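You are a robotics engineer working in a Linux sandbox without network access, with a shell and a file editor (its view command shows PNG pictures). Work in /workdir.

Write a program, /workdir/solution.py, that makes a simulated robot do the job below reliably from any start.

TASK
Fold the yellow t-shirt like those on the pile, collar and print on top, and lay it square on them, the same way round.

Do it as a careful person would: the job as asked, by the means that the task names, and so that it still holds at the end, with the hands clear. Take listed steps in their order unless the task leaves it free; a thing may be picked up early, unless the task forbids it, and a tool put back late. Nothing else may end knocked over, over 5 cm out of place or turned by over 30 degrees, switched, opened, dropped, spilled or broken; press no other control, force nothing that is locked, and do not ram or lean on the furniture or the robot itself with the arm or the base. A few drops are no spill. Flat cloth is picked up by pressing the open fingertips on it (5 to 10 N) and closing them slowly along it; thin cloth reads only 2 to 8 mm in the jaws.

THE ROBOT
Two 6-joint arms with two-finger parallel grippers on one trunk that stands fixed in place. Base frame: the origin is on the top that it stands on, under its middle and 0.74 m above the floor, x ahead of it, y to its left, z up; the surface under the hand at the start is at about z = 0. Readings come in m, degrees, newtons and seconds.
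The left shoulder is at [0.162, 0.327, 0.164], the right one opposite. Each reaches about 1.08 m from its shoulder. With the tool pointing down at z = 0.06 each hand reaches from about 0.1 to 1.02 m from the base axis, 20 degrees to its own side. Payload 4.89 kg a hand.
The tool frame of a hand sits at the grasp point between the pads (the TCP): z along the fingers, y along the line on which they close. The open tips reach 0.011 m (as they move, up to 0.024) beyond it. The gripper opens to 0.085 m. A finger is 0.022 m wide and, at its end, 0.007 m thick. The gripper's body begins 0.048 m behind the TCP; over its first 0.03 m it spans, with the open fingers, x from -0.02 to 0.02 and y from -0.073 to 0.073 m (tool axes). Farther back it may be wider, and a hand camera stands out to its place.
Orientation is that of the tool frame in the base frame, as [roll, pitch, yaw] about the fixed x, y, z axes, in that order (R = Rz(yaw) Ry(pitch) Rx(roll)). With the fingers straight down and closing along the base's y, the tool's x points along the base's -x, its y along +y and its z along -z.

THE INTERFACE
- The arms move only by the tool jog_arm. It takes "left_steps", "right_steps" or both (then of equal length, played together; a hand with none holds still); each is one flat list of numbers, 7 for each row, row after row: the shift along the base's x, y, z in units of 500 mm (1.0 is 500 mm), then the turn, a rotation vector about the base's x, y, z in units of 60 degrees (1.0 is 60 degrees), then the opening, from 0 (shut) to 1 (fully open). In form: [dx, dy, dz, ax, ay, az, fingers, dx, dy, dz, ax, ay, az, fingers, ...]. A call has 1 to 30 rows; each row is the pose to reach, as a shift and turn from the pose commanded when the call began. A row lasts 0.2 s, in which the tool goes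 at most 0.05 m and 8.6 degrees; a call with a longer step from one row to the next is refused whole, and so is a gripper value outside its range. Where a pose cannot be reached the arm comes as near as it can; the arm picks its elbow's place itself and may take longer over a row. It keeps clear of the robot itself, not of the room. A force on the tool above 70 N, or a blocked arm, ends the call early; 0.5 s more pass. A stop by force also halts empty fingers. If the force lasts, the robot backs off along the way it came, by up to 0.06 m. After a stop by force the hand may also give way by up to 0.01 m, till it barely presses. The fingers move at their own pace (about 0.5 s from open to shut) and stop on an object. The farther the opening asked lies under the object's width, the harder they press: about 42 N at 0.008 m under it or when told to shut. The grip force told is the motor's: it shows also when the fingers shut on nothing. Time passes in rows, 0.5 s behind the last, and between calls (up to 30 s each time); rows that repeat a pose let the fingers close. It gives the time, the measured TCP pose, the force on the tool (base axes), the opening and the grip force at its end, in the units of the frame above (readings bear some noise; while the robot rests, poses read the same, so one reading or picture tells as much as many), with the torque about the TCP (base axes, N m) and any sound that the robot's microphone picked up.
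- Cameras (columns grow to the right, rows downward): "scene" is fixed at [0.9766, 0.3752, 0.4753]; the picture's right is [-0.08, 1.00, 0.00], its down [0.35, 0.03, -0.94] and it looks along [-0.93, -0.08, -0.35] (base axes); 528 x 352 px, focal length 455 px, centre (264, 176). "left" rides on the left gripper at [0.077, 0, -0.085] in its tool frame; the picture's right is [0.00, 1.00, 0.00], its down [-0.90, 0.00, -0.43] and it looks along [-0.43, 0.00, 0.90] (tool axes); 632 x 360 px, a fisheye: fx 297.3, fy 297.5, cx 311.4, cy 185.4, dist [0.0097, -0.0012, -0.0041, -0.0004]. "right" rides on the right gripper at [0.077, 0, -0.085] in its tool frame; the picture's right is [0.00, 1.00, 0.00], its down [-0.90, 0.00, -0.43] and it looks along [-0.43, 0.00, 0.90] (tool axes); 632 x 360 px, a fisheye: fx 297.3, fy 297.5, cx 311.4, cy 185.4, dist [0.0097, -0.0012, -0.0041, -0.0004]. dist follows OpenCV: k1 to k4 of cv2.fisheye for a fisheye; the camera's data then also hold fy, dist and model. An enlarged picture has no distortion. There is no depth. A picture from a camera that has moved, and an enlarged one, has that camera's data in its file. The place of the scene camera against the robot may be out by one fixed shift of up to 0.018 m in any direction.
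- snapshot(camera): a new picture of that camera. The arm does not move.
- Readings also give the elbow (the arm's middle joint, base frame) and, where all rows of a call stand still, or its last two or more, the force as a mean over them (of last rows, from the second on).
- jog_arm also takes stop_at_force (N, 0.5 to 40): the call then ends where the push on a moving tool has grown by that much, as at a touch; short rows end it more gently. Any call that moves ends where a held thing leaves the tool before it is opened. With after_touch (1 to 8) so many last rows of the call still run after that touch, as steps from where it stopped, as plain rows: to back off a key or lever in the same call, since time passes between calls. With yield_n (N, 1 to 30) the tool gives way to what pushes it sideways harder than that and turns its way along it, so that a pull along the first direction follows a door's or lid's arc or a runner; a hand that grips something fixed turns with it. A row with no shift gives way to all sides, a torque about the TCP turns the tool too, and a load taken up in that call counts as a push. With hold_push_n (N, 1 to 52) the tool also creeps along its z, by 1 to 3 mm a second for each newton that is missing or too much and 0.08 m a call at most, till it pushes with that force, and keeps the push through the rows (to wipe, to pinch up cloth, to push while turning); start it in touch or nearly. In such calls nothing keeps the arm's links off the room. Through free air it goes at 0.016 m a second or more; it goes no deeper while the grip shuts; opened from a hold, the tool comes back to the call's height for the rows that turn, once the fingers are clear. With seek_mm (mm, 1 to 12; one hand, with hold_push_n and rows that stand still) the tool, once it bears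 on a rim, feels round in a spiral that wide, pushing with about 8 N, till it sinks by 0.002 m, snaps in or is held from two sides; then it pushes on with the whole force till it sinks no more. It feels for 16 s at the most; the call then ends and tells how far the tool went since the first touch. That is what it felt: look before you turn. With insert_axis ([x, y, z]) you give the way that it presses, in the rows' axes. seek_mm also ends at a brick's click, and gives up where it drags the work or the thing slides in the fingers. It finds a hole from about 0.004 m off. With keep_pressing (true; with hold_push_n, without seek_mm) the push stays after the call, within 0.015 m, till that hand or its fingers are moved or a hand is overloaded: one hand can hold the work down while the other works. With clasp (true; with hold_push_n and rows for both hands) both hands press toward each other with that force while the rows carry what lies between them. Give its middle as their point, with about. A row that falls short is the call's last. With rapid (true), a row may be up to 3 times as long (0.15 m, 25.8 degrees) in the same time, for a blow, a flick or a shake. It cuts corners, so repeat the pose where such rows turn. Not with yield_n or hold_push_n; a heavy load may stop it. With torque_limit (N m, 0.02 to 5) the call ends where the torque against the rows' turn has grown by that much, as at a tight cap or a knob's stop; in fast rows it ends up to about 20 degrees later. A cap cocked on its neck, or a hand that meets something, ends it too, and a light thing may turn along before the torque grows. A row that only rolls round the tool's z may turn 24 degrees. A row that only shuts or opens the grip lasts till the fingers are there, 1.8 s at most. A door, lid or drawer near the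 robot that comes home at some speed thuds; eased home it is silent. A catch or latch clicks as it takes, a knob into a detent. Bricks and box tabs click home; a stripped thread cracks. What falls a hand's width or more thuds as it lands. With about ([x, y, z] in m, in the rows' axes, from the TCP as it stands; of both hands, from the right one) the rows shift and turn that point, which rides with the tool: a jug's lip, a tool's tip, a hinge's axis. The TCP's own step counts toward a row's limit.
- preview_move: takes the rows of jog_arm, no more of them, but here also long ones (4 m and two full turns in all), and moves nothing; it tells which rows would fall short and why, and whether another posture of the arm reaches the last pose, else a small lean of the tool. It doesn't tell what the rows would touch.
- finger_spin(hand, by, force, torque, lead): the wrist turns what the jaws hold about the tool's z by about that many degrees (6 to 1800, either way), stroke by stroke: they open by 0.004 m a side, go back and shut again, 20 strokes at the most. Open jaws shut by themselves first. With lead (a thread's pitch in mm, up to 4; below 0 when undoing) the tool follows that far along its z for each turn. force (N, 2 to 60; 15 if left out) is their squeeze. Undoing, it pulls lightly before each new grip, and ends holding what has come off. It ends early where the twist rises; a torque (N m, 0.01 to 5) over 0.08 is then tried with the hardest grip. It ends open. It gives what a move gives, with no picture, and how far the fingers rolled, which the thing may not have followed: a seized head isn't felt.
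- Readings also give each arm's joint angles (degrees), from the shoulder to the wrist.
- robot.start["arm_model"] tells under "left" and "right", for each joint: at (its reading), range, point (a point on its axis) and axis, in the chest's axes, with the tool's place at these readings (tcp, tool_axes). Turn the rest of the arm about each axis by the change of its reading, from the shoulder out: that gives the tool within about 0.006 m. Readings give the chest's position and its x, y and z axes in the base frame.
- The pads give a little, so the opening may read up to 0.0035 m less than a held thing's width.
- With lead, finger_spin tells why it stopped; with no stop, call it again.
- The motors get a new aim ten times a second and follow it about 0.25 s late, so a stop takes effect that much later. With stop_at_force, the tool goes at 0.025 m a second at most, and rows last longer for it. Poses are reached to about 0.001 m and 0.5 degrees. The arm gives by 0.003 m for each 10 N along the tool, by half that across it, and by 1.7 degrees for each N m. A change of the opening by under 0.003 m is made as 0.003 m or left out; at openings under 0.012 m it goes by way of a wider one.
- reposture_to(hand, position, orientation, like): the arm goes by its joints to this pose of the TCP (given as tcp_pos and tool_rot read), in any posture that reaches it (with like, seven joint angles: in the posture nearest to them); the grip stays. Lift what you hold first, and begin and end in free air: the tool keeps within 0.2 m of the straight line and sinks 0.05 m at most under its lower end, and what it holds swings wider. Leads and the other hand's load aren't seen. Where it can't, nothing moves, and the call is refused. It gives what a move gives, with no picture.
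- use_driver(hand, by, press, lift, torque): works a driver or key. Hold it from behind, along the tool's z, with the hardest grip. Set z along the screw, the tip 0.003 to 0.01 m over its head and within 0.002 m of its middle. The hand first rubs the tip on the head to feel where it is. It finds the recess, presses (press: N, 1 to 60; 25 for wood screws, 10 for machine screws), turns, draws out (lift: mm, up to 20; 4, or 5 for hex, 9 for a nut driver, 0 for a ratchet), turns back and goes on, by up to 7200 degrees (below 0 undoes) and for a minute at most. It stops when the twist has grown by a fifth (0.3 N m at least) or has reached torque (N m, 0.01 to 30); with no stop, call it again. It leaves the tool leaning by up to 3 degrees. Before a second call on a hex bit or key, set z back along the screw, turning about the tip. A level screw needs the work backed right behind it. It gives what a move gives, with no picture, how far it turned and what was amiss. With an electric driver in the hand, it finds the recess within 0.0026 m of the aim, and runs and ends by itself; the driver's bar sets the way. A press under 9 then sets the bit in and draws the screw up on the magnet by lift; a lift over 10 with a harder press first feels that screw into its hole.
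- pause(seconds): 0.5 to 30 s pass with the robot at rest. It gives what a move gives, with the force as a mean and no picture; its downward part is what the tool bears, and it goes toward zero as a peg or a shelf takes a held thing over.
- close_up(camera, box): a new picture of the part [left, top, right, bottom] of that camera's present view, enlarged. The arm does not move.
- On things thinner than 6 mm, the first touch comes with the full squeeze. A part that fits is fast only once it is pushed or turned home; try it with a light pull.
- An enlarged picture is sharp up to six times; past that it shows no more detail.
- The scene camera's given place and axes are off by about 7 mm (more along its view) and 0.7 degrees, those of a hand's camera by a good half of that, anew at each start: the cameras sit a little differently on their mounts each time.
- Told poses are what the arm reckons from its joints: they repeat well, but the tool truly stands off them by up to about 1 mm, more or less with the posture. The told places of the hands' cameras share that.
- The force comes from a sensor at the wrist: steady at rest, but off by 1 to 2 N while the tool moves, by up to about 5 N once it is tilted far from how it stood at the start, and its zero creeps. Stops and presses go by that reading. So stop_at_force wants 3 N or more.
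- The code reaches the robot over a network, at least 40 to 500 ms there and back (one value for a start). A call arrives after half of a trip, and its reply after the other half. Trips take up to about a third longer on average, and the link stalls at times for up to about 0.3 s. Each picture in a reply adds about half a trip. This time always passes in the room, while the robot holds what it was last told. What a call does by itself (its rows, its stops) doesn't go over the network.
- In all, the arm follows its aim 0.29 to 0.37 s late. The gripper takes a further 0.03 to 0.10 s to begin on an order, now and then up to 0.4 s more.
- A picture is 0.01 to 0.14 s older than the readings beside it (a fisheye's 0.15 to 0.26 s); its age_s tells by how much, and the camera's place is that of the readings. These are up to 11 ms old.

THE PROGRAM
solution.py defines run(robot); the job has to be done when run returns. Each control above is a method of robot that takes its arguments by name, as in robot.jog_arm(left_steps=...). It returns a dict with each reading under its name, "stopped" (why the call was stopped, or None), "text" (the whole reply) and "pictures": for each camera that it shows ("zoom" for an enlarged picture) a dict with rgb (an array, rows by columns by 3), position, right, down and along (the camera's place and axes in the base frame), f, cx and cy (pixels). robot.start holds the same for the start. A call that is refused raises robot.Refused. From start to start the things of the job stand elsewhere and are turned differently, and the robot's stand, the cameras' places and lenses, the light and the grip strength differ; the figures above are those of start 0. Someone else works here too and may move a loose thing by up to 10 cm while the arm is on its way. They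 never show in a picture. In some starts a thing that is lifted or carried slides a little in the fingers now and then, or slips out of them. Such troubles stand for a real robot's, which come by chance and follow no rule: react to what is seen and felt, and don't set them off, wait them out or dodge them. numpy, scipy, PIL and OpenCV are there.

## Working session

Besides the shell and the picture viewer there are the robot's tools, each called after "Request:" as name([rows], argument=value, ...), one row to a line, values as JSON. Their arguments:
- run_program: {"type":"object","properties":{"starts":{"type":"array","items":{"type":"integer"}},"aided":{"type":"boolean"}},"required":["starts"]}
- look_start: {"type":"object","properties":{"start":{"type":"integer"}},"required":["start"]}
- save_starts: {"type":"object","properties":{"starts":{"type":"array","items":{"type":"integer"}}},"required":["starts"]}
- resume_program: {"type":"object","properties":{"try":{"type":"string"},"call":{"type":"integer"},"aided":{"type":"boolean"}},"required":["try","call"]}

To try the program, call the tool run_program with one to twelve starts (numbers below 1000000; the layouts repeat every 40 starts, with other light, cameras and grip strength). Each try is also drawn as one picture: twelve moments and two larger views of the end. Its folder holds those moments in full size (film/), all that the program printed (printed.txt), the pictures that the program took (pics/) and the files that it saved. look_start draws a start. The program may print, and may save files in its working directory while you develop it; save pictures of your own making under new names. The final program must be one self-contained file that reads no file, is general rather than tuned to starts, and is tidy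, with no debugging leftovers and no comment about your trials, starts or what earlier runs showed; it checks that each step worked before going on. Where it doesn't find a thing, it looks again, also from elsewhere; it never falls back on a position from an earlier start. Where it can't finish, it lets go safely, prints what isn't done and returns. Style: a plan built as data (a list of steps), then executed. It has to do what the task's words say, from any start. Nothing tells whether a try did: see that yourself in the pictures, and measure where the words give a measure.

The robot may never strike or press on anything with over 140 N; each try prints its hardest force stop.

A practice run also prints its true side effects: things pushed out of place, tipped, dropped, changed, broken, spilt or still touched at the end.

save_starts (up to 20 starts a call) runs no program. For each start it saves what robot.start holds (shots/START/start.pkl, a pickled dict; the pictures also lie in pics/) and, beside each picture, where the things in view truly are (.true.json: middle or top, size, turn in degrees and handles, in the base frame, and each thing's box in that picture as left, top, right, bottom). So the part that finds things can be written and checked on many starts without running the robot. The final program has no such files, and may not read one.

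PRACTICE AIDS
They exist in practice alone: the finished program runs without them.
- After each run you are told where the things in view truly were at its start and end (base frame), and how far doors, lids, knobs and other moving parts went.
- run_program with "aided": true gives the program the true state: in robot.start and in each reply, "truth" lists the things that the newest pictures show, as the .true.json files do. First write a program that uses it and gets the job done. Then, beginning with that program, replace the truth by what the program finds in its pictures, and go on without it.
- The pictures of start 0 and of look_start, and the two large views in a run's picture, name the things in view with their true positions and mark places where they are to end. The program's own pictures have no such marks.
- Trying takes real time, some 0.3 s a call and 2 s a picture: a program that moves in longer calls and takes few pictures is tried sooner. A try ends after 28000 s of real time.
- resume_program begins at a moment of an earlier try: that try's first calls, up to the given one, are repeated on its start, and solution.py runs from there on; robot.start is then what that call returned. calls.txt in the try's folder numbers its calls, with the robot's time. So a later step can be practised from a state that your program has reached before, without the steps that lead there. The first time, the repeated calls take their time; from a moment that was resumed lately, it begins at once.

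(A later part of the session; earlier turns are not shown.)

```bash
cd /workdir; cat dev/stroke.py dev/site_.py
```

```text
from motion import *
from itertools import chain, product

# ---------------------------------------------------------------- strokes
# A stroke is a list of marks. A mark says for one or two grips where the fingertips are, which way the outer
# finger lies from the inner one (facing), how far the fingers lean that way, their gap, and how far they may tilt.
FACING, LEAN, GAP, FREE = 3, 4, 5, 6
TILTS = np.array(list(product((0, -12, 12, -24, 24, -36, 36, -48, 48), (0, -15, 15, -30, 30, -45, 45))), float)
PARKED = np.array([[0.30, 0.62, 0.42, 30, 0, 0, 1], [0.30, -0.62, 0.42, -30, 0, 0, 1]], float)


def mark(places, height, facing, lean=0.0, gap=0.0, free=48.0):
    m = np.zeros((len(places), 7))
    m[:, :2] = places
    for column, value in zip((Z, FACING, LEAN, GAP, FREE), (height, facing, lean, gap, free)):
        m[:, column] = value
    return m


def hand_poses(marks, turn, tilts):
    """The poses that put a hand's lowest fingertip on the marks, with the hand turned by a multiple of 180 degrees."""
    shape = np.broadcast_shapes(marks.shape[:-1], tilts.shape[:-1], np.shape(turn))
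    pose = np.zeros(shape + (7,))
    pose[..., YAW] = marks[..., FACING] - 90 + turn
    pose[..., PITCH] = tilts[..., 0]
    pose[..., ROLL] = (marks[..., LEAN] + tilts[..., 1]) * np.cos(np.radians(turn))
    pose[..., GRIP] = marks[..., GAP] / JAW_SPAN
    axes = tool_axes(pose)
    pose[..., :3] = marks[..., :3] - axes[..., 2] * tip_reach(pose[..., GRIP])[..., None]
    pose[..., Z] += 0.009 * abs(axes[..., 2, 0]) + (marks[..., GAP] / 2 + 0.004) * abs(axes[..., 2, 1])
    return pose


def hand_turns(marks, hand):
    """The two half-turn choices that keep a hand's last joint nearest to the middle of its range."""
    wish = bearing(marks[..., :2] - BASES[hand, :2]) + 20 * SIDE[hand] - (marks[..., FACING] - 90)
    low = np.floor((wish.max(-1) + wish.min(-1)) / 360) * 180
    return low, low + 180


def crowding(frames):
    return (np.maximum(0.015 - margins(frames), 0) ** 2).sum(-1) * 1e4


def best_tilts(frames, hand, marks, turn):
    """Dynamic programming over the tilts of one hand along a stroke, with the other hand's poses as they are."""
    options = np.repeat(frames[:, None], len(TILTS), 1)
    options[:, :, hand] = hand_poses(marks[:, None], turn, TILTS)
    free = marks[:, FREE, None]
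    banned = (abs(TILTS[:, 0]) > free) | (abs(TILTS[:, 1]) > 3 * (free - 24)) & (TILTS[:, 1] != 0)
    cost = crowding(options) + dot(TILTS, TILTS) / free ** 2 * 0.3 + 1e6 * banned
    change = ((TILTS[:, None] - TILTS) ** 2).sum(-1) * 2e-5
    lengths = norm(np.diff(marks[:, :3], axis=0)) + 1e-4
    total, came_from = cost[0], []
    for length, here in zip(lengths, cost[1:]):
        ways = total[:, None] + change * (1 / length + 1e3 * (length < 0.02))
        came_from.append(ways.argmin(0))
        total = ways.min(0) + here
    picks = [total.argmin()]
    for back in came_from[::-1]:
        picks.insert(0, back[picks[0]])
    return options[np.arange(len(picks)), picks]


def upright_frames(stroke, hands, turns):
    frames = np.zeros(stroke.shape[:-2] + (2, 7)) + PARKED
    for k, h in enumerate(hands):
        frames[..., h, :] = hand_poses(stroke[..., k, :], np.asarray(turns[k])[..., None], np.zeros(2))
    return frames


def choices(stroke, orders=((0, 1), (1, 0))):
    """Every choice of hands and of their half turns for a stroke."""
    return [(hands, turns) for hands in orders
            for turns in product(*[hand_turns(stroke[..., k, :], h) for k, h in enumerate(hands)])]


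class Way:
    """A stroke done with given hands and half turns, the hands tilted where they need it."""

    def __init__(self, stroke, hands, turns):
        self.marks, self.hands, self.turns = stroke, hands, turns
        self.frames = upright_frames(stroke, hands, turns)
        if clearance(self.frames).min() < 0.012:
            for k in list(range(len(hands))) * len(hands):
                self.frames = best_tilts(self.frames, hands[k], stroke[:, k], turns[k])
        rows = rows_through(self.frames, 0.06)
        self.room = clearance(rows).min()
        self.cost = crowding(rows).max() + np.mean(self.frames[..., PITCH] ** 2) / 400


def awkwardness(frames):
    wound = bearing(frames[-1, :, :2] - BASES[:, :2]) + 20 * SIDE - frames[-1, :, YAW]
    return np.sqrt(crowding(frames)).mean() + abs(wound).sum() / 1000


def least_crowding(strokes):
    """For each of many strokes, how crowded the arms get in the best way to do it with upright hands."""
    return np.sqrt(np.min([crowding(upright_frames(strokes, *choice)).max(-1) for choice in choices(strokes)], 0))


def best_way(strokes, orders=((0, 1), (1, 0))):
    """The easiest way to do any one of the strokes."""
    options = [(stroke, *choice) for stroke in map(np.array, strokes) for choice in choices(stroke, orders)]
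    options.sort(key=lambda option: awkwardness(upright_frames(*option)))
    ways = []
    for option in options:
        ways.append(Way(*option))
        if min(way.cost for way in ways) < 0.3 * len(ways):
            break
    return min(ways, key=lambda way: way.cost)


def placed(marks, origins, angles):
    """Marks given in a frame of their own, set down at each of many origins and bearings."""
    out = np.repeat(np.array(marks)[None], len(angles), 0)
    ahead = heading(angles)[:, None, None]
    out[..., :2] = origins[:, None, None] + out[..., X, None] * ahead + out[..., Y, None] * across(ahead)
    out[..., FACING] += angles[:, None, None]
    return out


def pinch_marks(edges, facing, depth=0.034, outside=0.005, height=0.0):
    """Marks that come down across an edge and shut toward the inner finger, which stays where it lands."""
    inner = edges - heading(facing) * np.reshape(depth, (-1, 1))
    wide = np.asarray(depth) + outside

    def at(share, z, free=24):
        gap = wide * share
        return mark(inner + heading(facing) * np.reshape(gap / 2, (-1, 1)), height + z, facing, 0, gap, free)
    return [at(1, 0.12, 36), at(1, 0.04), at(1, 0.012)] + [at(share, 0.0005) for share in (1, 0.85, 0.7, 0.55, 0.4, 0, 0)]


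def release_marks(held, way):
    """Marks that open a little and draw the fingers off the cloth along the way given."""
    marks = []
    for along, up, gap in ((0.003, 0.001, 0.012), (0.007, 0.002, 0.024), (0.014, 0.005, 0.024), (0.03, 0.02, 0.024),
                           (0.04, 0.06, 0.024), (0.04, 0.12, 0.024)):
        marks.append(mark(held[:, :2] + heading(way) * along, held[:, Z] + up, held[:, FACING], held[:, LEAN], gap, 36))
    return marks


def turn_over_marks(held, reach, land, lean=30.0, arch=0.8):
    """Marks that carry the held edge over in an arch, inward by twice the reach."""
    inward = -heading(held[:, FACING]) * np.reshape(reach, (-1, 1))
    return [mark(held[:, :2] + inward * (1 - np.cos(t)), arch * np.asarray(reach) * np.sin(t) + land * t / np.pi,
                 held[:, FACING], lean * max(2 * t / np.pi - 1, 0), free=36)
            for t in np.radians([20, 45, 70, 90, 110, 135, 160, 180])]


def duration(frames):
    d = np.diff(frames, axis=0)
    return np.maximum(norm(d[..., :3]), norm(d[..., YAW:GRIP]) / 165).max(-1).sum()


def route(start, goal):
    """The quickest clear way through free air from one frame to another, as a list of frames."""
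    random = np.random.default_rng(0)
    routes = [[goal]]
    for _ in range(150):
        stops = []
        for _ in range(random.integers(1, 3)):
            stop = start + (goal - start) * random.choice([0, 0.5, 1], (2, 1))
            for h in np.flatnonzero(random.random(2) < 0.5):
                azimuth = SIDE[h] * random.uniform(-60, 30)
                stop[h, :3] = [*BASES[h, :2] + heading(azimuth) * random.uniform(0.3, 0.5), random.uniform(0.15, 0.45)]
                stop[h, PITCH:GRIP] = 0
            stops.append(stop)
        routes.append(stops + [goal])
    routes.sort(key=lambda r: duration([start] + r) + 0.05 * len(r))
    enough = min(0.005, clearance(np.array([start, goal])).min() - 0.002)
    rooms = []
    for r in routes:
        rooms.append(clearance(rows_through([start] + r, 0.04)).min())
        if rooms[-1] >= enough:
            return r
    return routes[np.argmax(rooms)]
from shirt import *
import dev  # DEV

# ---------------------------------------------------------------- room on the table
SITE_GRID = Grid((0.3, 0), np.array([0.9, 1.2]), 0.01)
FOLD_LINE = 0.088
HALF_FOLD_AT = 0.197
PILE_HEIGHT = 0.042
DRAG = [0.1]
# Where the hands must get to when they fold a shirt whose hem is at the origin and whose collar lies along x.
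FOLD_REACHES = [[mark([(0.03, side * a), (0.32, side * b)], 0, side * 90) for a, b in ((0.14, 0.19), (0.04, 0))]
                for side in (1, -1)] + [[mark([(along, -0.07), (along, 0.07)], 0, 180) for along in (0.02, 0.38)]]


def swing_marks(start, end):
    """Marks that carry two grips from one mark to another, turning them about their middle."""
    turn, marks = end[..., 0, FACING] - start[..., 0, FACING], []
    spans = start[..., :2] - start[..., :2].mean(-2, keepdims=True)
    for share in (0.25, 0.5, 0.75):
        m, ahead = start + (end - start) * share, heading(turn * share)[..., None, :]
        m[..., :2] = m[..., :2].mean(-2, keepdims=True) + spans[..., :1] * ahead + spans[..., 1:] * across(ahead)
        marks.append(m)
    return np.stack(marks, -3)


def lay_marks(sides, length, facing, lean):
    """Marks that lay a hanging cloth out along x and draw it straight, ending with the grips beside the origin."""
    def at(along, height, lean=0.0, free=48):
        return mark([(along, side) for side in sides], height, facing, lean, 0, free)
    marks = [at(length + DRAG[0], length + 0.08), at(length + DRAG[0] - 0.07, length - 0.01),
             at(0.5 * length, 0.48 * length, lean / 3), at(0.25 * length, 0.2 * length, 2 * lean / 3),
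             at(0.05, 0.02, lean, 36), at(0.015, 0.008, lean, 36)]
    return marks + release_marks(marks[-1], np.array([180.0, 180.0]))


def stack_marks(sides, length):
    """Marks that lay a packet hanging from its folded edge on a pile whose middle is the origin, collar along x."""
    end = 0.04 - PILE_HALF[0]
    marks = [mark([(end + length + 0.015, side) for side in sides], PILE_HEIGHT + length + 0.05, 0)]
    for t in np.radians(np.arange(0, 91, 15)):
        marks.append(mark([(end + (length + 0.015) * (1 - np.sin(t)), side) for side in sides],
                          PILE_HEIGHT + 0.008 + (length + 0.005) * np.cos(t) * (1 - 0.1 * np.sin(t)),
                          0, 40 * np.degrees(t) / 90, free=48 if t < 1.2 else 36))
    return marks + release_marks(marks[-1], np.array([180.0, 180.0]))


class Site:
    """The room on the table: what it costs to have cloth lie over the rim, or near the pile or the robot."""

    def __init__(self, table, pile):
        self.table, self.pile, p = table, pile, SITE_GRID.points
        self.rim = np.minimum(table.outside(p) + 0.035, 0.2).clip(0) ** 2 * 700
        gaps = [pile.outside(p) - 0.02, norm(p) - 0.07] + [norm(p - base[:2]) - 0.11 for base in BASES]
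        self.things = sum((0.04 - gap).clip(0) ** 2 for gap in gaps) * 700
        room = np.min(gaps + [-table.outside(p), 0.3 - abs(p[..., X] - 0.33), 0.4 - abs(p[..., Y])], 0)
        self.middle = p.reshape(-1, 2)[room.argmax()]
        origins, angles, costs = self.placings(PROFILE, np.arange(-180, 180, 7.5))
        self.folding_places = origins, angles, costs + self.folding_costs(origins, angles)
        self.best_angle = angles[self.folding_places[2].argmin()]

    def costs(self, layer, origins, angle, profile):
        patch = np.array([(along, share * half) for along, half in profile for share in np.linspace(-1, 1, 7)])
        places = origins[:, None] + patch @ [heading(angle), heading(angle + 90)]
        column, row = np.moveaxis(np.rint((places - SITE_GRID.origin) / SITE_GRID.step).astype(int), -1, 0)
        values = layer[row.clip(0, layer.shape[0] - 1), column.clip(0, layer.shape[1] - 1)]
        return values.max(-1) + 3 * values.mean(-1)

    def placings(self, profile, angles):
        """The roomiest origins for each bearing of a patch with this profile of (distance ahead, half width)."""
        spots = np.stack(np.meshgrid(np.arange(-0.1, 0.7, 0.015), np.arange(-0.55, 0.55, 0.015)), -1).reshape(-1, 2)
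        length, found = profile[-1][0], []
        for angle in angles:
            cost = self.costs(self.rim + self.things, spots, angle, profile)
            cost += self.costs(self.rim, spots, angle, profile[:1])
            cost += 0.3 * self.costs(self.things, spots, angle, [(length, 0.16), (length + 0.08, 0.13)])
            cost += 6 * norm(spots + length / 2 * heading(angle) - (0.35, 0)) ** 2
            found += [(*spots[k], angle, cost[k]) for k in np.argsort(cost)[[0, 2, 5, 9, 14, 22, 34, 50, 75, 110]]]
        found = np.array(found)
        return found[:, :2], found[:, 2], found[:, 3]

    def folding_costs(self, origins, angles):
        """How crowded the arms get in folding a shirt that lies at each place and in bringing it to the pile."""
        sides = (-0.07, 0.07)
        lifted = placed([mark([(along, side) for side in sides], height, 180) for along, height in ((0.23, 0), (0.4, 0.25))],
                        origins, angles)
        turned = angles + 180 + wrap(self.pile.angle - angles - 180)
        stacked = placed(stack_marks(sides[::-1], 0.19)[0:5:4], self.pile.centre + 0 * origins, turned)
        strokes = [placed(reach, origins, angles) for reach in FOLD_REACHES]
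        strokes.append(np.concatenate([lifted, swing_marks(lifted[:, 1], stacked[:, 0]), stacked], 1))
        return sum(map(least_crowding, strokes)) / 2 + abs(turned - angles - 180) / 200

    def lay(self, held, way, length, facings, profile=None, left_side=0):
        """The best way to lay out what hangs from the held mark, and the places that it will cover.

        Without a profile it is laid where it can be folded. left_side tells which hand holds the shirt's left side
        (1 the left, -1 the right), so that the shirt can be turned toward that place."""
        options = []
        for facing in facings:
            straight = held[0, FACING] - facing
            origins, angles, costs = (self.folding_places if profile is None else
                                      self.placings(profile, straight + np.arange(-120, 121, 7.5)))
            angles = straight + wrap(angles - straight)
            sides = dot(held[:, :2] - held[:, :2].mean(0), across(heading(straight)))
            strokes = placed(lay_marks(sides, length, facing, -25 if facing else 35), origins, angles)
            strokes = np.concatenate([swing_marks(held, strokes[:, 0]), strokes], 1)
            frames = upright_frames(strokes[:, [1, 3, 5, 8, 14]], way.hands, way.turns)
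            costs = costs + np.sqrt(crowding(frames).max(-1)) / 2 + (overreach(frames, self.table).max(-1) / 0.04) ** 2
            costs += abs(angles - straight) / 300 + 0.3 * (facing == 0)
            if left_side:
                lefts = bearing(left_side * (strokes[:, -1, 0, :2] - strokes[:, -1, 1, :2]))
                costs += (abs(wrap(lefts - self.best_angle - 90)) - 60).clip(0) / 15
            options += [(costs[k], strokes[k], Box(origins[k], angles[k], (0, 0))) for k in np.argsort(costs)[:10]]
        tried = []
        for cost, stroke, frame in sorted(options, key=lambda option: option[0]):
            lay = Way(stroke, way.hands, way.turns)
            tried.append((cost + lay.cost, lay, frame))
            if lay.room > 0.003:
                break
        cost, lay, frame = min(tried, key=lambda option: option[0])
        dev.log('lay', frame.centre, wrap(frame.angle), 'flip', lay.marks[-1, 0, LEAN] > 0, 'cost', cost, 'room', lay.room, len(tried))  # DEV
        return lay, frame.place([(along, side * half) for along, half in (PROFILE if profile is None else profile) for side in (1, -1)])
```

```bash
cd /workdir; cat dev/job.py
```

```text
from site_ import *

# ---------------------------------------------------------------- the job
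WIDE_GRID = Grid((0.3, 0), np.array([0.65, 0.95]), 0.0025)
SURVEY = np.array([[[0.40, 0.27, 0.58, 0, -20, 0, 1], [0.40, -0.27, 0.58, 0, -20, 0, 1]],
                   [[0.36, 0.33, 0.52, 50, -20, 0, 1], [0.36, -0.33, 0.52, -50, -20, 0, 1]],
                   [[0.38, 0.20, 0.46, -50, -20, 0, 1], [0.38, -0.20, 0.46, 50, -20, 0, 1]]], float)
PINCH_MARKS, RELEASE_MARKS = 10, 6
SHOULDER = [45]


class Setback(Exception):
    """A step did not work."""


def fringe(places, margin):
    """Places on the rim of what the given ones span, and a margin beyond."""
    ways = heading(np.arange(0, 360, 20.0))
    return places[(ways @ places.T).argmax(-1)] + margin * ways


class Grasp:
    """Two places on the cloth's rim by which to lift it, and what is known of them."""

    def __init__(self, name, edges, facings, widest, face_up=None, left_first=0):
        self.name, self.edges, self.facings, self.widest = name, np.array(edges), np.array(facings, float), widest
        self.face_up, self.left_first = face_up, left_first


class Job:
    def __init__(self, robot):
        self.robot, self.arms = robot, Arms(robot)
        self.random = np.random.default_rng(0)
        self.mounts = np.zeros((2, 6))
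        self.table = self.pile = self.site = self.cloth = self.expected = self.shirt = self.length = None

    # -------------------------------------------------------- looking
    def go(self, frame, then):
        self.arms.trail = [self.arms.frame.copy()]
        self.arms.move(route(self.arms.frame, frame) + list(then), 0.11)

    def snapshot(self, hand):
        return Picture(self.robot.snapshot(camera=HANDS[hand])["pictures"][HANDS[hand]], hand)

    def note_pile(self, picture):
        pile = find_pile(picture.from_above(self.mounts, WIDE_GRID, PILE_TOP), WIDE_GRID, self.table, self.pile)
        if pile and (self.site is None or norm(pile.centre - self.site.pile.centre) > 0.015):
            self.site = Site(self.table, pile)
        self.pile = pile or self.pile
        return pile is not None

    def cloth_in(self, picture, grid, height=0.006):
        camera = picture.camera(self.mounts)[0]
        over_pile = camera[:2] + (grid.points - camera[:2]) * (camera[2] - PILE_TOP) / (camera[2] - height)
        hidden = np.minimum(self.pile.outside(grid.points), self.pile.outside(over_pile)) < 0.012
        return find_cloth(picture.from_above(self.mounts, grid, height), grid, self.table, hidden)

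    def survey(self):
        pictures = []
        for frame in SURVEY:
            self.go(frame, [frame] * 3)
            pictures += [self.snapshot(hand) for hand in (0, 1)]
        images = [picture.from_above(self.mounts, WIDE_GRID) for picture in pictures]
        self.table = find_table(images, WIDE_GRID)
        if self.table is None:
            raise Setback("the table's rim was not found")
        self.mounts = find_mounts(pictures, images, WIDE_GRID, self.table)
        self.table = find_table([p.from_above(self.mounts, WIDE_GRID) for p in pictures], WIDE_GRID) or self.table
        if not any(self.note_pile(picture) for picture in pictures):
            raise Setback("the pile was not found")
        cloths = [cloth for cloth in (self.cloth_in(picture, WIDE_GRID) for picture in pictures[:2]) if cloth]
        if not cloths:
            raise Setback("the loose shirt was not found")
        self.expected = max(cloths, key=lambda cloth: cloth.area).outline
        dev.log('survey', self.table.centre, self.table.angle, self.pile.centre, self.pile.angle, 'best', self.site.best_angle, self.site.folding_places[2].min())  # DEV

    def look_from_above(self, places):
        """Takes a hand's camera over the places and returns its picture."""
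        hand, frame = viewpoint(places, self.arms.frame)
        self.go(frame, [frame] * 3)
        return self.snapshot(hand)

    def enlarge(self, picture, places, height=0.0):
        pixels = picture.pixels(self.mounts, places, height)
        size = picture.data["rgb"].shape[1::-1]
        box = [*np.clip(pixels.min(0), 0, size), *np.clip(pixels.max(0), 0, size)]
        reply = self.robot.close_up(camera=HANDS[picture.hand], box=[int(v) for v in box])
        dev.truth(reply)  # DEV
        return Picture(reply["pictures"]["zoom"], picture.hand)

    def look(self, height=0.006):
        """Finds the loose shirt anew, where it is expected or else wherever it shows, and the pile with it."""
        places = fringe(self.expected, 0.03)
        for _ in range(3):
            picture = self.look_from_above(places)
            self.note_pile(picture)
            cloth = self.cloth_in(picture, WIDE_GRID)
            if cloth is None:
                self.survey()
                places = fringe(self.expected, 0.03)
                continue
            places = fringe(cloth.outline, 0.015)
            if hidden_share(self.arms.frame, picture.hand, places) == 0:
                break
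            places = fringe(cloth.outline, 0.05)
        low, high = places.min(0), places.max(0)
        grid = Grid((low + high) / 2, (high - low) / 2 + 0.06, 0.001)
        self.cloth = self.cloth_in(self.enlarge(picture, fringe(places, 0.04)), grid, height)
        if self.cloth is None:
            raise Setback("the loose shirt was not found")
        self.expected = self.cloth.outline
        dev.cloth(self)  # DEV
        return self.cloth

    def look_at_pile(self):
        places = fringe(self.pile.place(PILE_HALF * [(1, 1), (1, -1), (-1, 1), (-1, -1)]), 0.05)
        picture = self.enlarge(self.look_from_above(places), places, PILE_TOP)
        return picture

    # -------------------------------------------------------- handling
    def holding(self):
        return all(0.0006 < self.arms.read(h, "gripper_width") < 0.03 for h in (0, 1))

    def pinch(self, way):
        """Does the first marks of a stroke, which pinch the cloth, and shuts anew any grip that is slack."""
        self.go(way.frames[0], way.frames[[1, 1]])
        self.arms.resync()
        self.arms.move(way.frames[2:PINCH_MARKS])
        for _ in range(2):
            slack = [h for h in (0, 1) if self.arms.read(h, "grip_force") < 12]
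            if slack:
                eased = self.arms.frame.copy()
                eased[slack, GRIP] = 0.15
                self.arms.move([eased, way.frames[PINCH_MARKS - 1]])
        self.arms.trail = list(way.frames[[0, 1, 2, 2, 3, PINCH_MARKS - 1]])
        if not self.holding():
            raise Blocked("a pinch took no cloth")

    def carry(self, frames, step=0.048):
        self.arms.move(frames, step)
        if not self.holding():
            raise Blocked("a grip lost the cloth")

    def finish(self, frames, step=0.048):
        """Does the rest of a stroke, which ends by letting go."""
        self.carry(frames[:-RELEASE_MARKS], step)
        self.arms.trail = list(frames[:-RELEASE_MARKS - 1:-1])
        self.arms.move(frames[-RELEASE_MARKS:])

    def take_back(self):
        """Goes back along the stroke that failed, and lets go where it began."""
        trail = self.arms.trail[::-1]
        self.arms.play(rows_through([self.arms.frame, *trail], 0.048))

    def stretch(self, way, widest):
        """Draws the hands apart till the cloth between them is taut; returns the mark that they then hold."""
        held, start = way.marks[-1].copy(), self.arms.frame.copy()
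        span = held[0, :2] - held[1, :2]
        apart = np.outer((0.5, -0.5), unit(span))
        goal = start.copy()
        goal[:, :2] += apart * max(widest - norm(span), 0.002)
        taut = not self.arms.play(rows_through([start, goal], 0.005), stop_at_force=3.5)
        if not self.holding():
            raise Blocked("a grip lost the cloth")
        held[:, :2] += (self.arms.frame - start)[:, :2] - 0.012 * taut * apart
        return held

    # -------------------------------------------------------- spreading the shirt out
    def way_to_lift(self, grasp):
        """How to pinch the places of a grasp and hold them up side by side; None if the hands can't get at them."""
        if self.table.outside(grasp.edges).max() > 0.005 or self.pile.outside(grasp.edges).min() < 0.022:
            return None
        strokes = []
        for order in ([0, 1], [1, 0]):
            marks = pinch_marks(grasp.edges[order], grasp.facings[order], 0.028)
            held = marks[-1]
            span, middle = held[0, :2] - held[1, :2], held[:, :2].mean(0)
            turn = wrap(90 - bearing(span))
            square = bearing(span) + 90 * np.sign(dot(heading(grasp.facings).sum(0), across(span)) + 1e-9)
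            marks.append(mark(held[:, :2], 0.08, held[:, FACING]))
            for share in (0.15, 0.4, 0.7, 1):
                spans = np.outer((0.5, -0.5), norm(span) * heading(bearing(span) + turn * share))
                facings = held[:, FACING] + (wrap(square - held[:, FACING]) + turn) * share
                marks.append(mark(middle + (self.site.middle - middle) * share + spans, 0.49 * share ** 0.5, facings))
            strokes.append(marks)
        way = best_way(strokes, [(0, 1)])
        dev.log('pick', grasp.name, way.cost, way.room)  # DEV
        return way if way.room > -0.003 else None

    def spread(self, grasp, way):
        """Lifts the cloth by a grasp, pulls it taut between the hands and lays it out."""
        self.pinch(way)
        self.carry(way.frames[PINCH_MARKS:])
        held = self.stretch(way, grasp.widest)
        half = norm(held[0, :2] - held[1, :2]) / 2
        dev.log('span', 2 * half)  # DEV
        way.turns = np.array(way.turns) + held[:, FACING] - held[0, FACING]
        held[:, FACING] = held[0, FACING]
        if grasp.name == "hem":
            lay, self.expected = self.site.lay(held, way, 0.41, [0 if grasp.face_up else 180])
        else:
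            length = 0.31 if half > 0.2 else 0.37 if grasp.name == "shoulders" else 0.43
            widths = np.linspace(half + 0.03, 0.17, 6) + (grasp.name != "shoulders") * np.array([0, 0.02, 0.04, 0.04, 0.04, 0])
            profile = list(zip(np.linspace(0, length, 6), widths))
            left_takes_first = norm(grasp.edges - way.marks[0, 0, :2]).argmin() == 0
            left_side = grasp.left_first * (1 if left_takes_first else -1)
            lay, self.expected = self.site.lay(held, way, length, (180, 0), profile, left_side)
        self.carry([*lay.frames[:4], lay.frames[3]])
        self.finish(lay.frames[4:])

    def hem_grasp(self, hem, face_up):
        if hem.width < 0.29:
            return Grasp("hem", hem.corners, hem.facings, 0.31, face_up)
        edges = hem.corners + np.outer((1, -1), 0.018 * unit(hem.corners[1] - hem.corners[0]))
        return Grasp("hem", edges, [hem.frame.angle + 180] * 2, 0.288, face_up)

    def shoulder_grasp(self, frame, face_up):
        facings = frame.angle + np.array([1, -1]) * SHOULDER[0]
        local = frame.local(self.cloth.outline)
        upper = self.cloth.outline[(local[:, X] > 0.25) & (abs(local[:, Y]) > 0.125)]
        edges = upper[(heading(facings) @ upper.T).argmax(-1)]
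        return Grasp("shoulders", edges, facings, 0.52, face_up, -1 if face_up else 1)

    def wide_grasps(self):
        """Pairs of places on the outline, corners and far-apart ones first."""
        outline, facings = self.cloth.outline, self.cloth.facings()
        index, pointing = self.cloth.corners()
        facings[index] = pointing
        picks = np.union1d(index, np.arange(0, len(outline), 20))
        bonus = 0.04 * np.isin(picks, index) + self.random.uniform(0, 0.01, len(picks))
        apart = norm(outline[picks, None] - outline[picks])
        merit = np.triu(np.minimum(apart, 0.4) + bonus[:, None] + bonus) * (apart > 0.1) * (apart < 0.5)
        for k in np.argsort(-merit, axis=None)[:60]:
            pair = picks[list(np.unravel_index(k, merit.shape))]
            yield Grasp("corners", outline[pair], facings[pair], 0.52)

    def flatten(self):
        """Lifts and lays the shirt till it lies flat on its face, untwisted, where it can be folded."""
        history = []
        for _ in range(8):
            cloth = self.look()
            prints = find_prints(cloth.image, cloth.grid, cloth.mask)
            hems, face_up = find_hems(cloth, prints), bool(prints)
            grasps = [self.hem_grasp(hem, face_up) for hem in hems[:2] if hem.likeness > 0.6]
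            dev.log('hems', [(round(h.fit, 2), round(h.likeness, 2), round(h.width, 3)) for h in hems[:2]], face_up)  # DEV
            if history[-1:] == ["hem"] and hems and hems[0].fit > 0.78:
                self.shirt, self.length = centre_line(cloth, hems[0])
                untwisted = "shoulders" in history[-3:]
                if untwisted and hems[0].fit > 0.9 and hems[0].width > 0.29:
                    cost = self.site.folding_costs(self.shirt.centre[None], np.array([self.shirt.angle]))[0]
                    dev.log('foldcost', cost, self.length, wrap(self.shirt.angle - hems[0].frame.angle))  # DEV
                    if not face_up and cost < 6:
                        return
                else:
                    grasps.insert(0, self.shoulder_grasp(self.shirt, face_up))
            for grasp in chain(grasps, self.wide_grasps()):
                way = self.way_to_lift(grasp)
                if way:
                    break
            else:
                raise Setback("the hands cannot get at the shirt")
            dev.show(cloth, grasp.edges)  # DEV
            try:
                self.spread(grasp, way)
                history.append(grasp.name)
            except Blocked as error:
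                dev.log('BLOCKED', error)  # DEV
                self.take_back()
        raise Setback("the shirt does not lie flat")

    # -------------------------------------------------------- folding
    def turn_over(self, edges, facing, depth, reaches, land, lean):
        """Pinches an edge at two places of the shirt's frame and turns it over."""
        dev.show(self.cloth, self.shirt.place(edges))  # DEV
        facings = np.full(2, self.shirt.angle + facing)
        marks = pinch_marks(self.shirt.place(edges), facings, depth)
        marks += turn_over_marks(marks[-1], reaches, land, lean)
        way = best_way([marks + release_marks(marks[-1], facings + 180)])
        dev.log('fold', way.cost, way.room)  # DEV
        self.pinch(way)
        self.finish(way.frames[PINCH_MARKS:], 0.03)

    def fold_side(self, side):
        hem_end = self.cloth.reach(self.shirt, X, side * 0.135)[0][0]
        levels = np.append(hem_end + 0.028, np.arange(0.29, 0.34, 0.005))
        widths = side * self.cloth.reach(self.shirt, Y, levels)[side > 0]
        picks = [0, 1 + widths[1:].argmax()]
        edges = np.stack([levels[picks], side * widths[picks]], -1)
        self.turn_over(edges, side * 90, 0.024, widths[picks] - FOLD_LINE - 0.028, 0.012, 0)
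        self.look(0.008)
        dev.log('side', *self.cloth.reach(self.shirt, Y, np.arange(0.03, 0.4, 0.05)))  # DEV

    def fold_in_half(self):
        middle = np.mean(self.cloth.reach(self.shirt, Y, (0.04, 0.06)))
        sides = middle + np.array([-0.07, 0.07])
        ends = self.cloth.reach(self.shirt, X, sides)[0]
        top = self.shirt.local(self.cloth.outline)[:, X].max()
        self.turn_over(np.stack([ends, sides], -1), 180, 0.034, top - 0.232 - ends - 0.034, 0.02, 30)
        self.look(0.015)
        dev.log('half', *self.cloth.reach(self.shirt, X, np.linspace(-0.08, 0.08, 5)), *self.cloth.reach(self.shirt, Y, np.arange(0.22, 0.4, 0.04)))  # DEV

    def stack(self):
        cloth = self.cloth
        picture = self.look_at_pile()
        self.note_pile(picture)
        dev.pile(self, picture, PILE_TOP)  # DEV
        low, high = cloth.reach(self.shirt, Y, (0.24, 0.27, 0.3))
        sides = np.mean([low, high]) + np.array([-0.07, 0.07])
        ends = cloth.reach(self.shirt, X, sides)[0]
        facings, length = np.full(2, self.shirt.angle + 180), 0.19
        marks = pinch_marks(self.shirt.place(np.stack([ends, sides], -1)), facings)
        held = marks[-1]
        marks += [mark(held[:, :2] - heading(facings) * length * (1 - np.cos(t)), length * np.sin(t), facings)
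                  for t in np.radians([20, 45, 70, 90])]
        marks.append(mark(marks[-1][:, :2], PILE_HEIGHT + length + 0.05, facings))
        turned = facings[:1] + wrap(self.pile.angle - facings[0])
        laid = placed(stack_marks((0.07, -0.07), length), self.pile.centre[None], turned)[0]
        way = best_way([[*marks, *swing_marks(marks[-1], laid[0]), *laid]])
        dev.log('stack', way.cost, way.room, overreach(way.frames, self.table).max())  # DEV
        self.pinch(way)
        self.carry(way.frames[PINCH_MARKS:PINCH_MARKS + 9], 0.035)
        self.finish(way.frames[PINCH_MARKS + 9:], 0.03)
        dev.pile(self, self.look_at_pile(), 0.06)  # DEV
```

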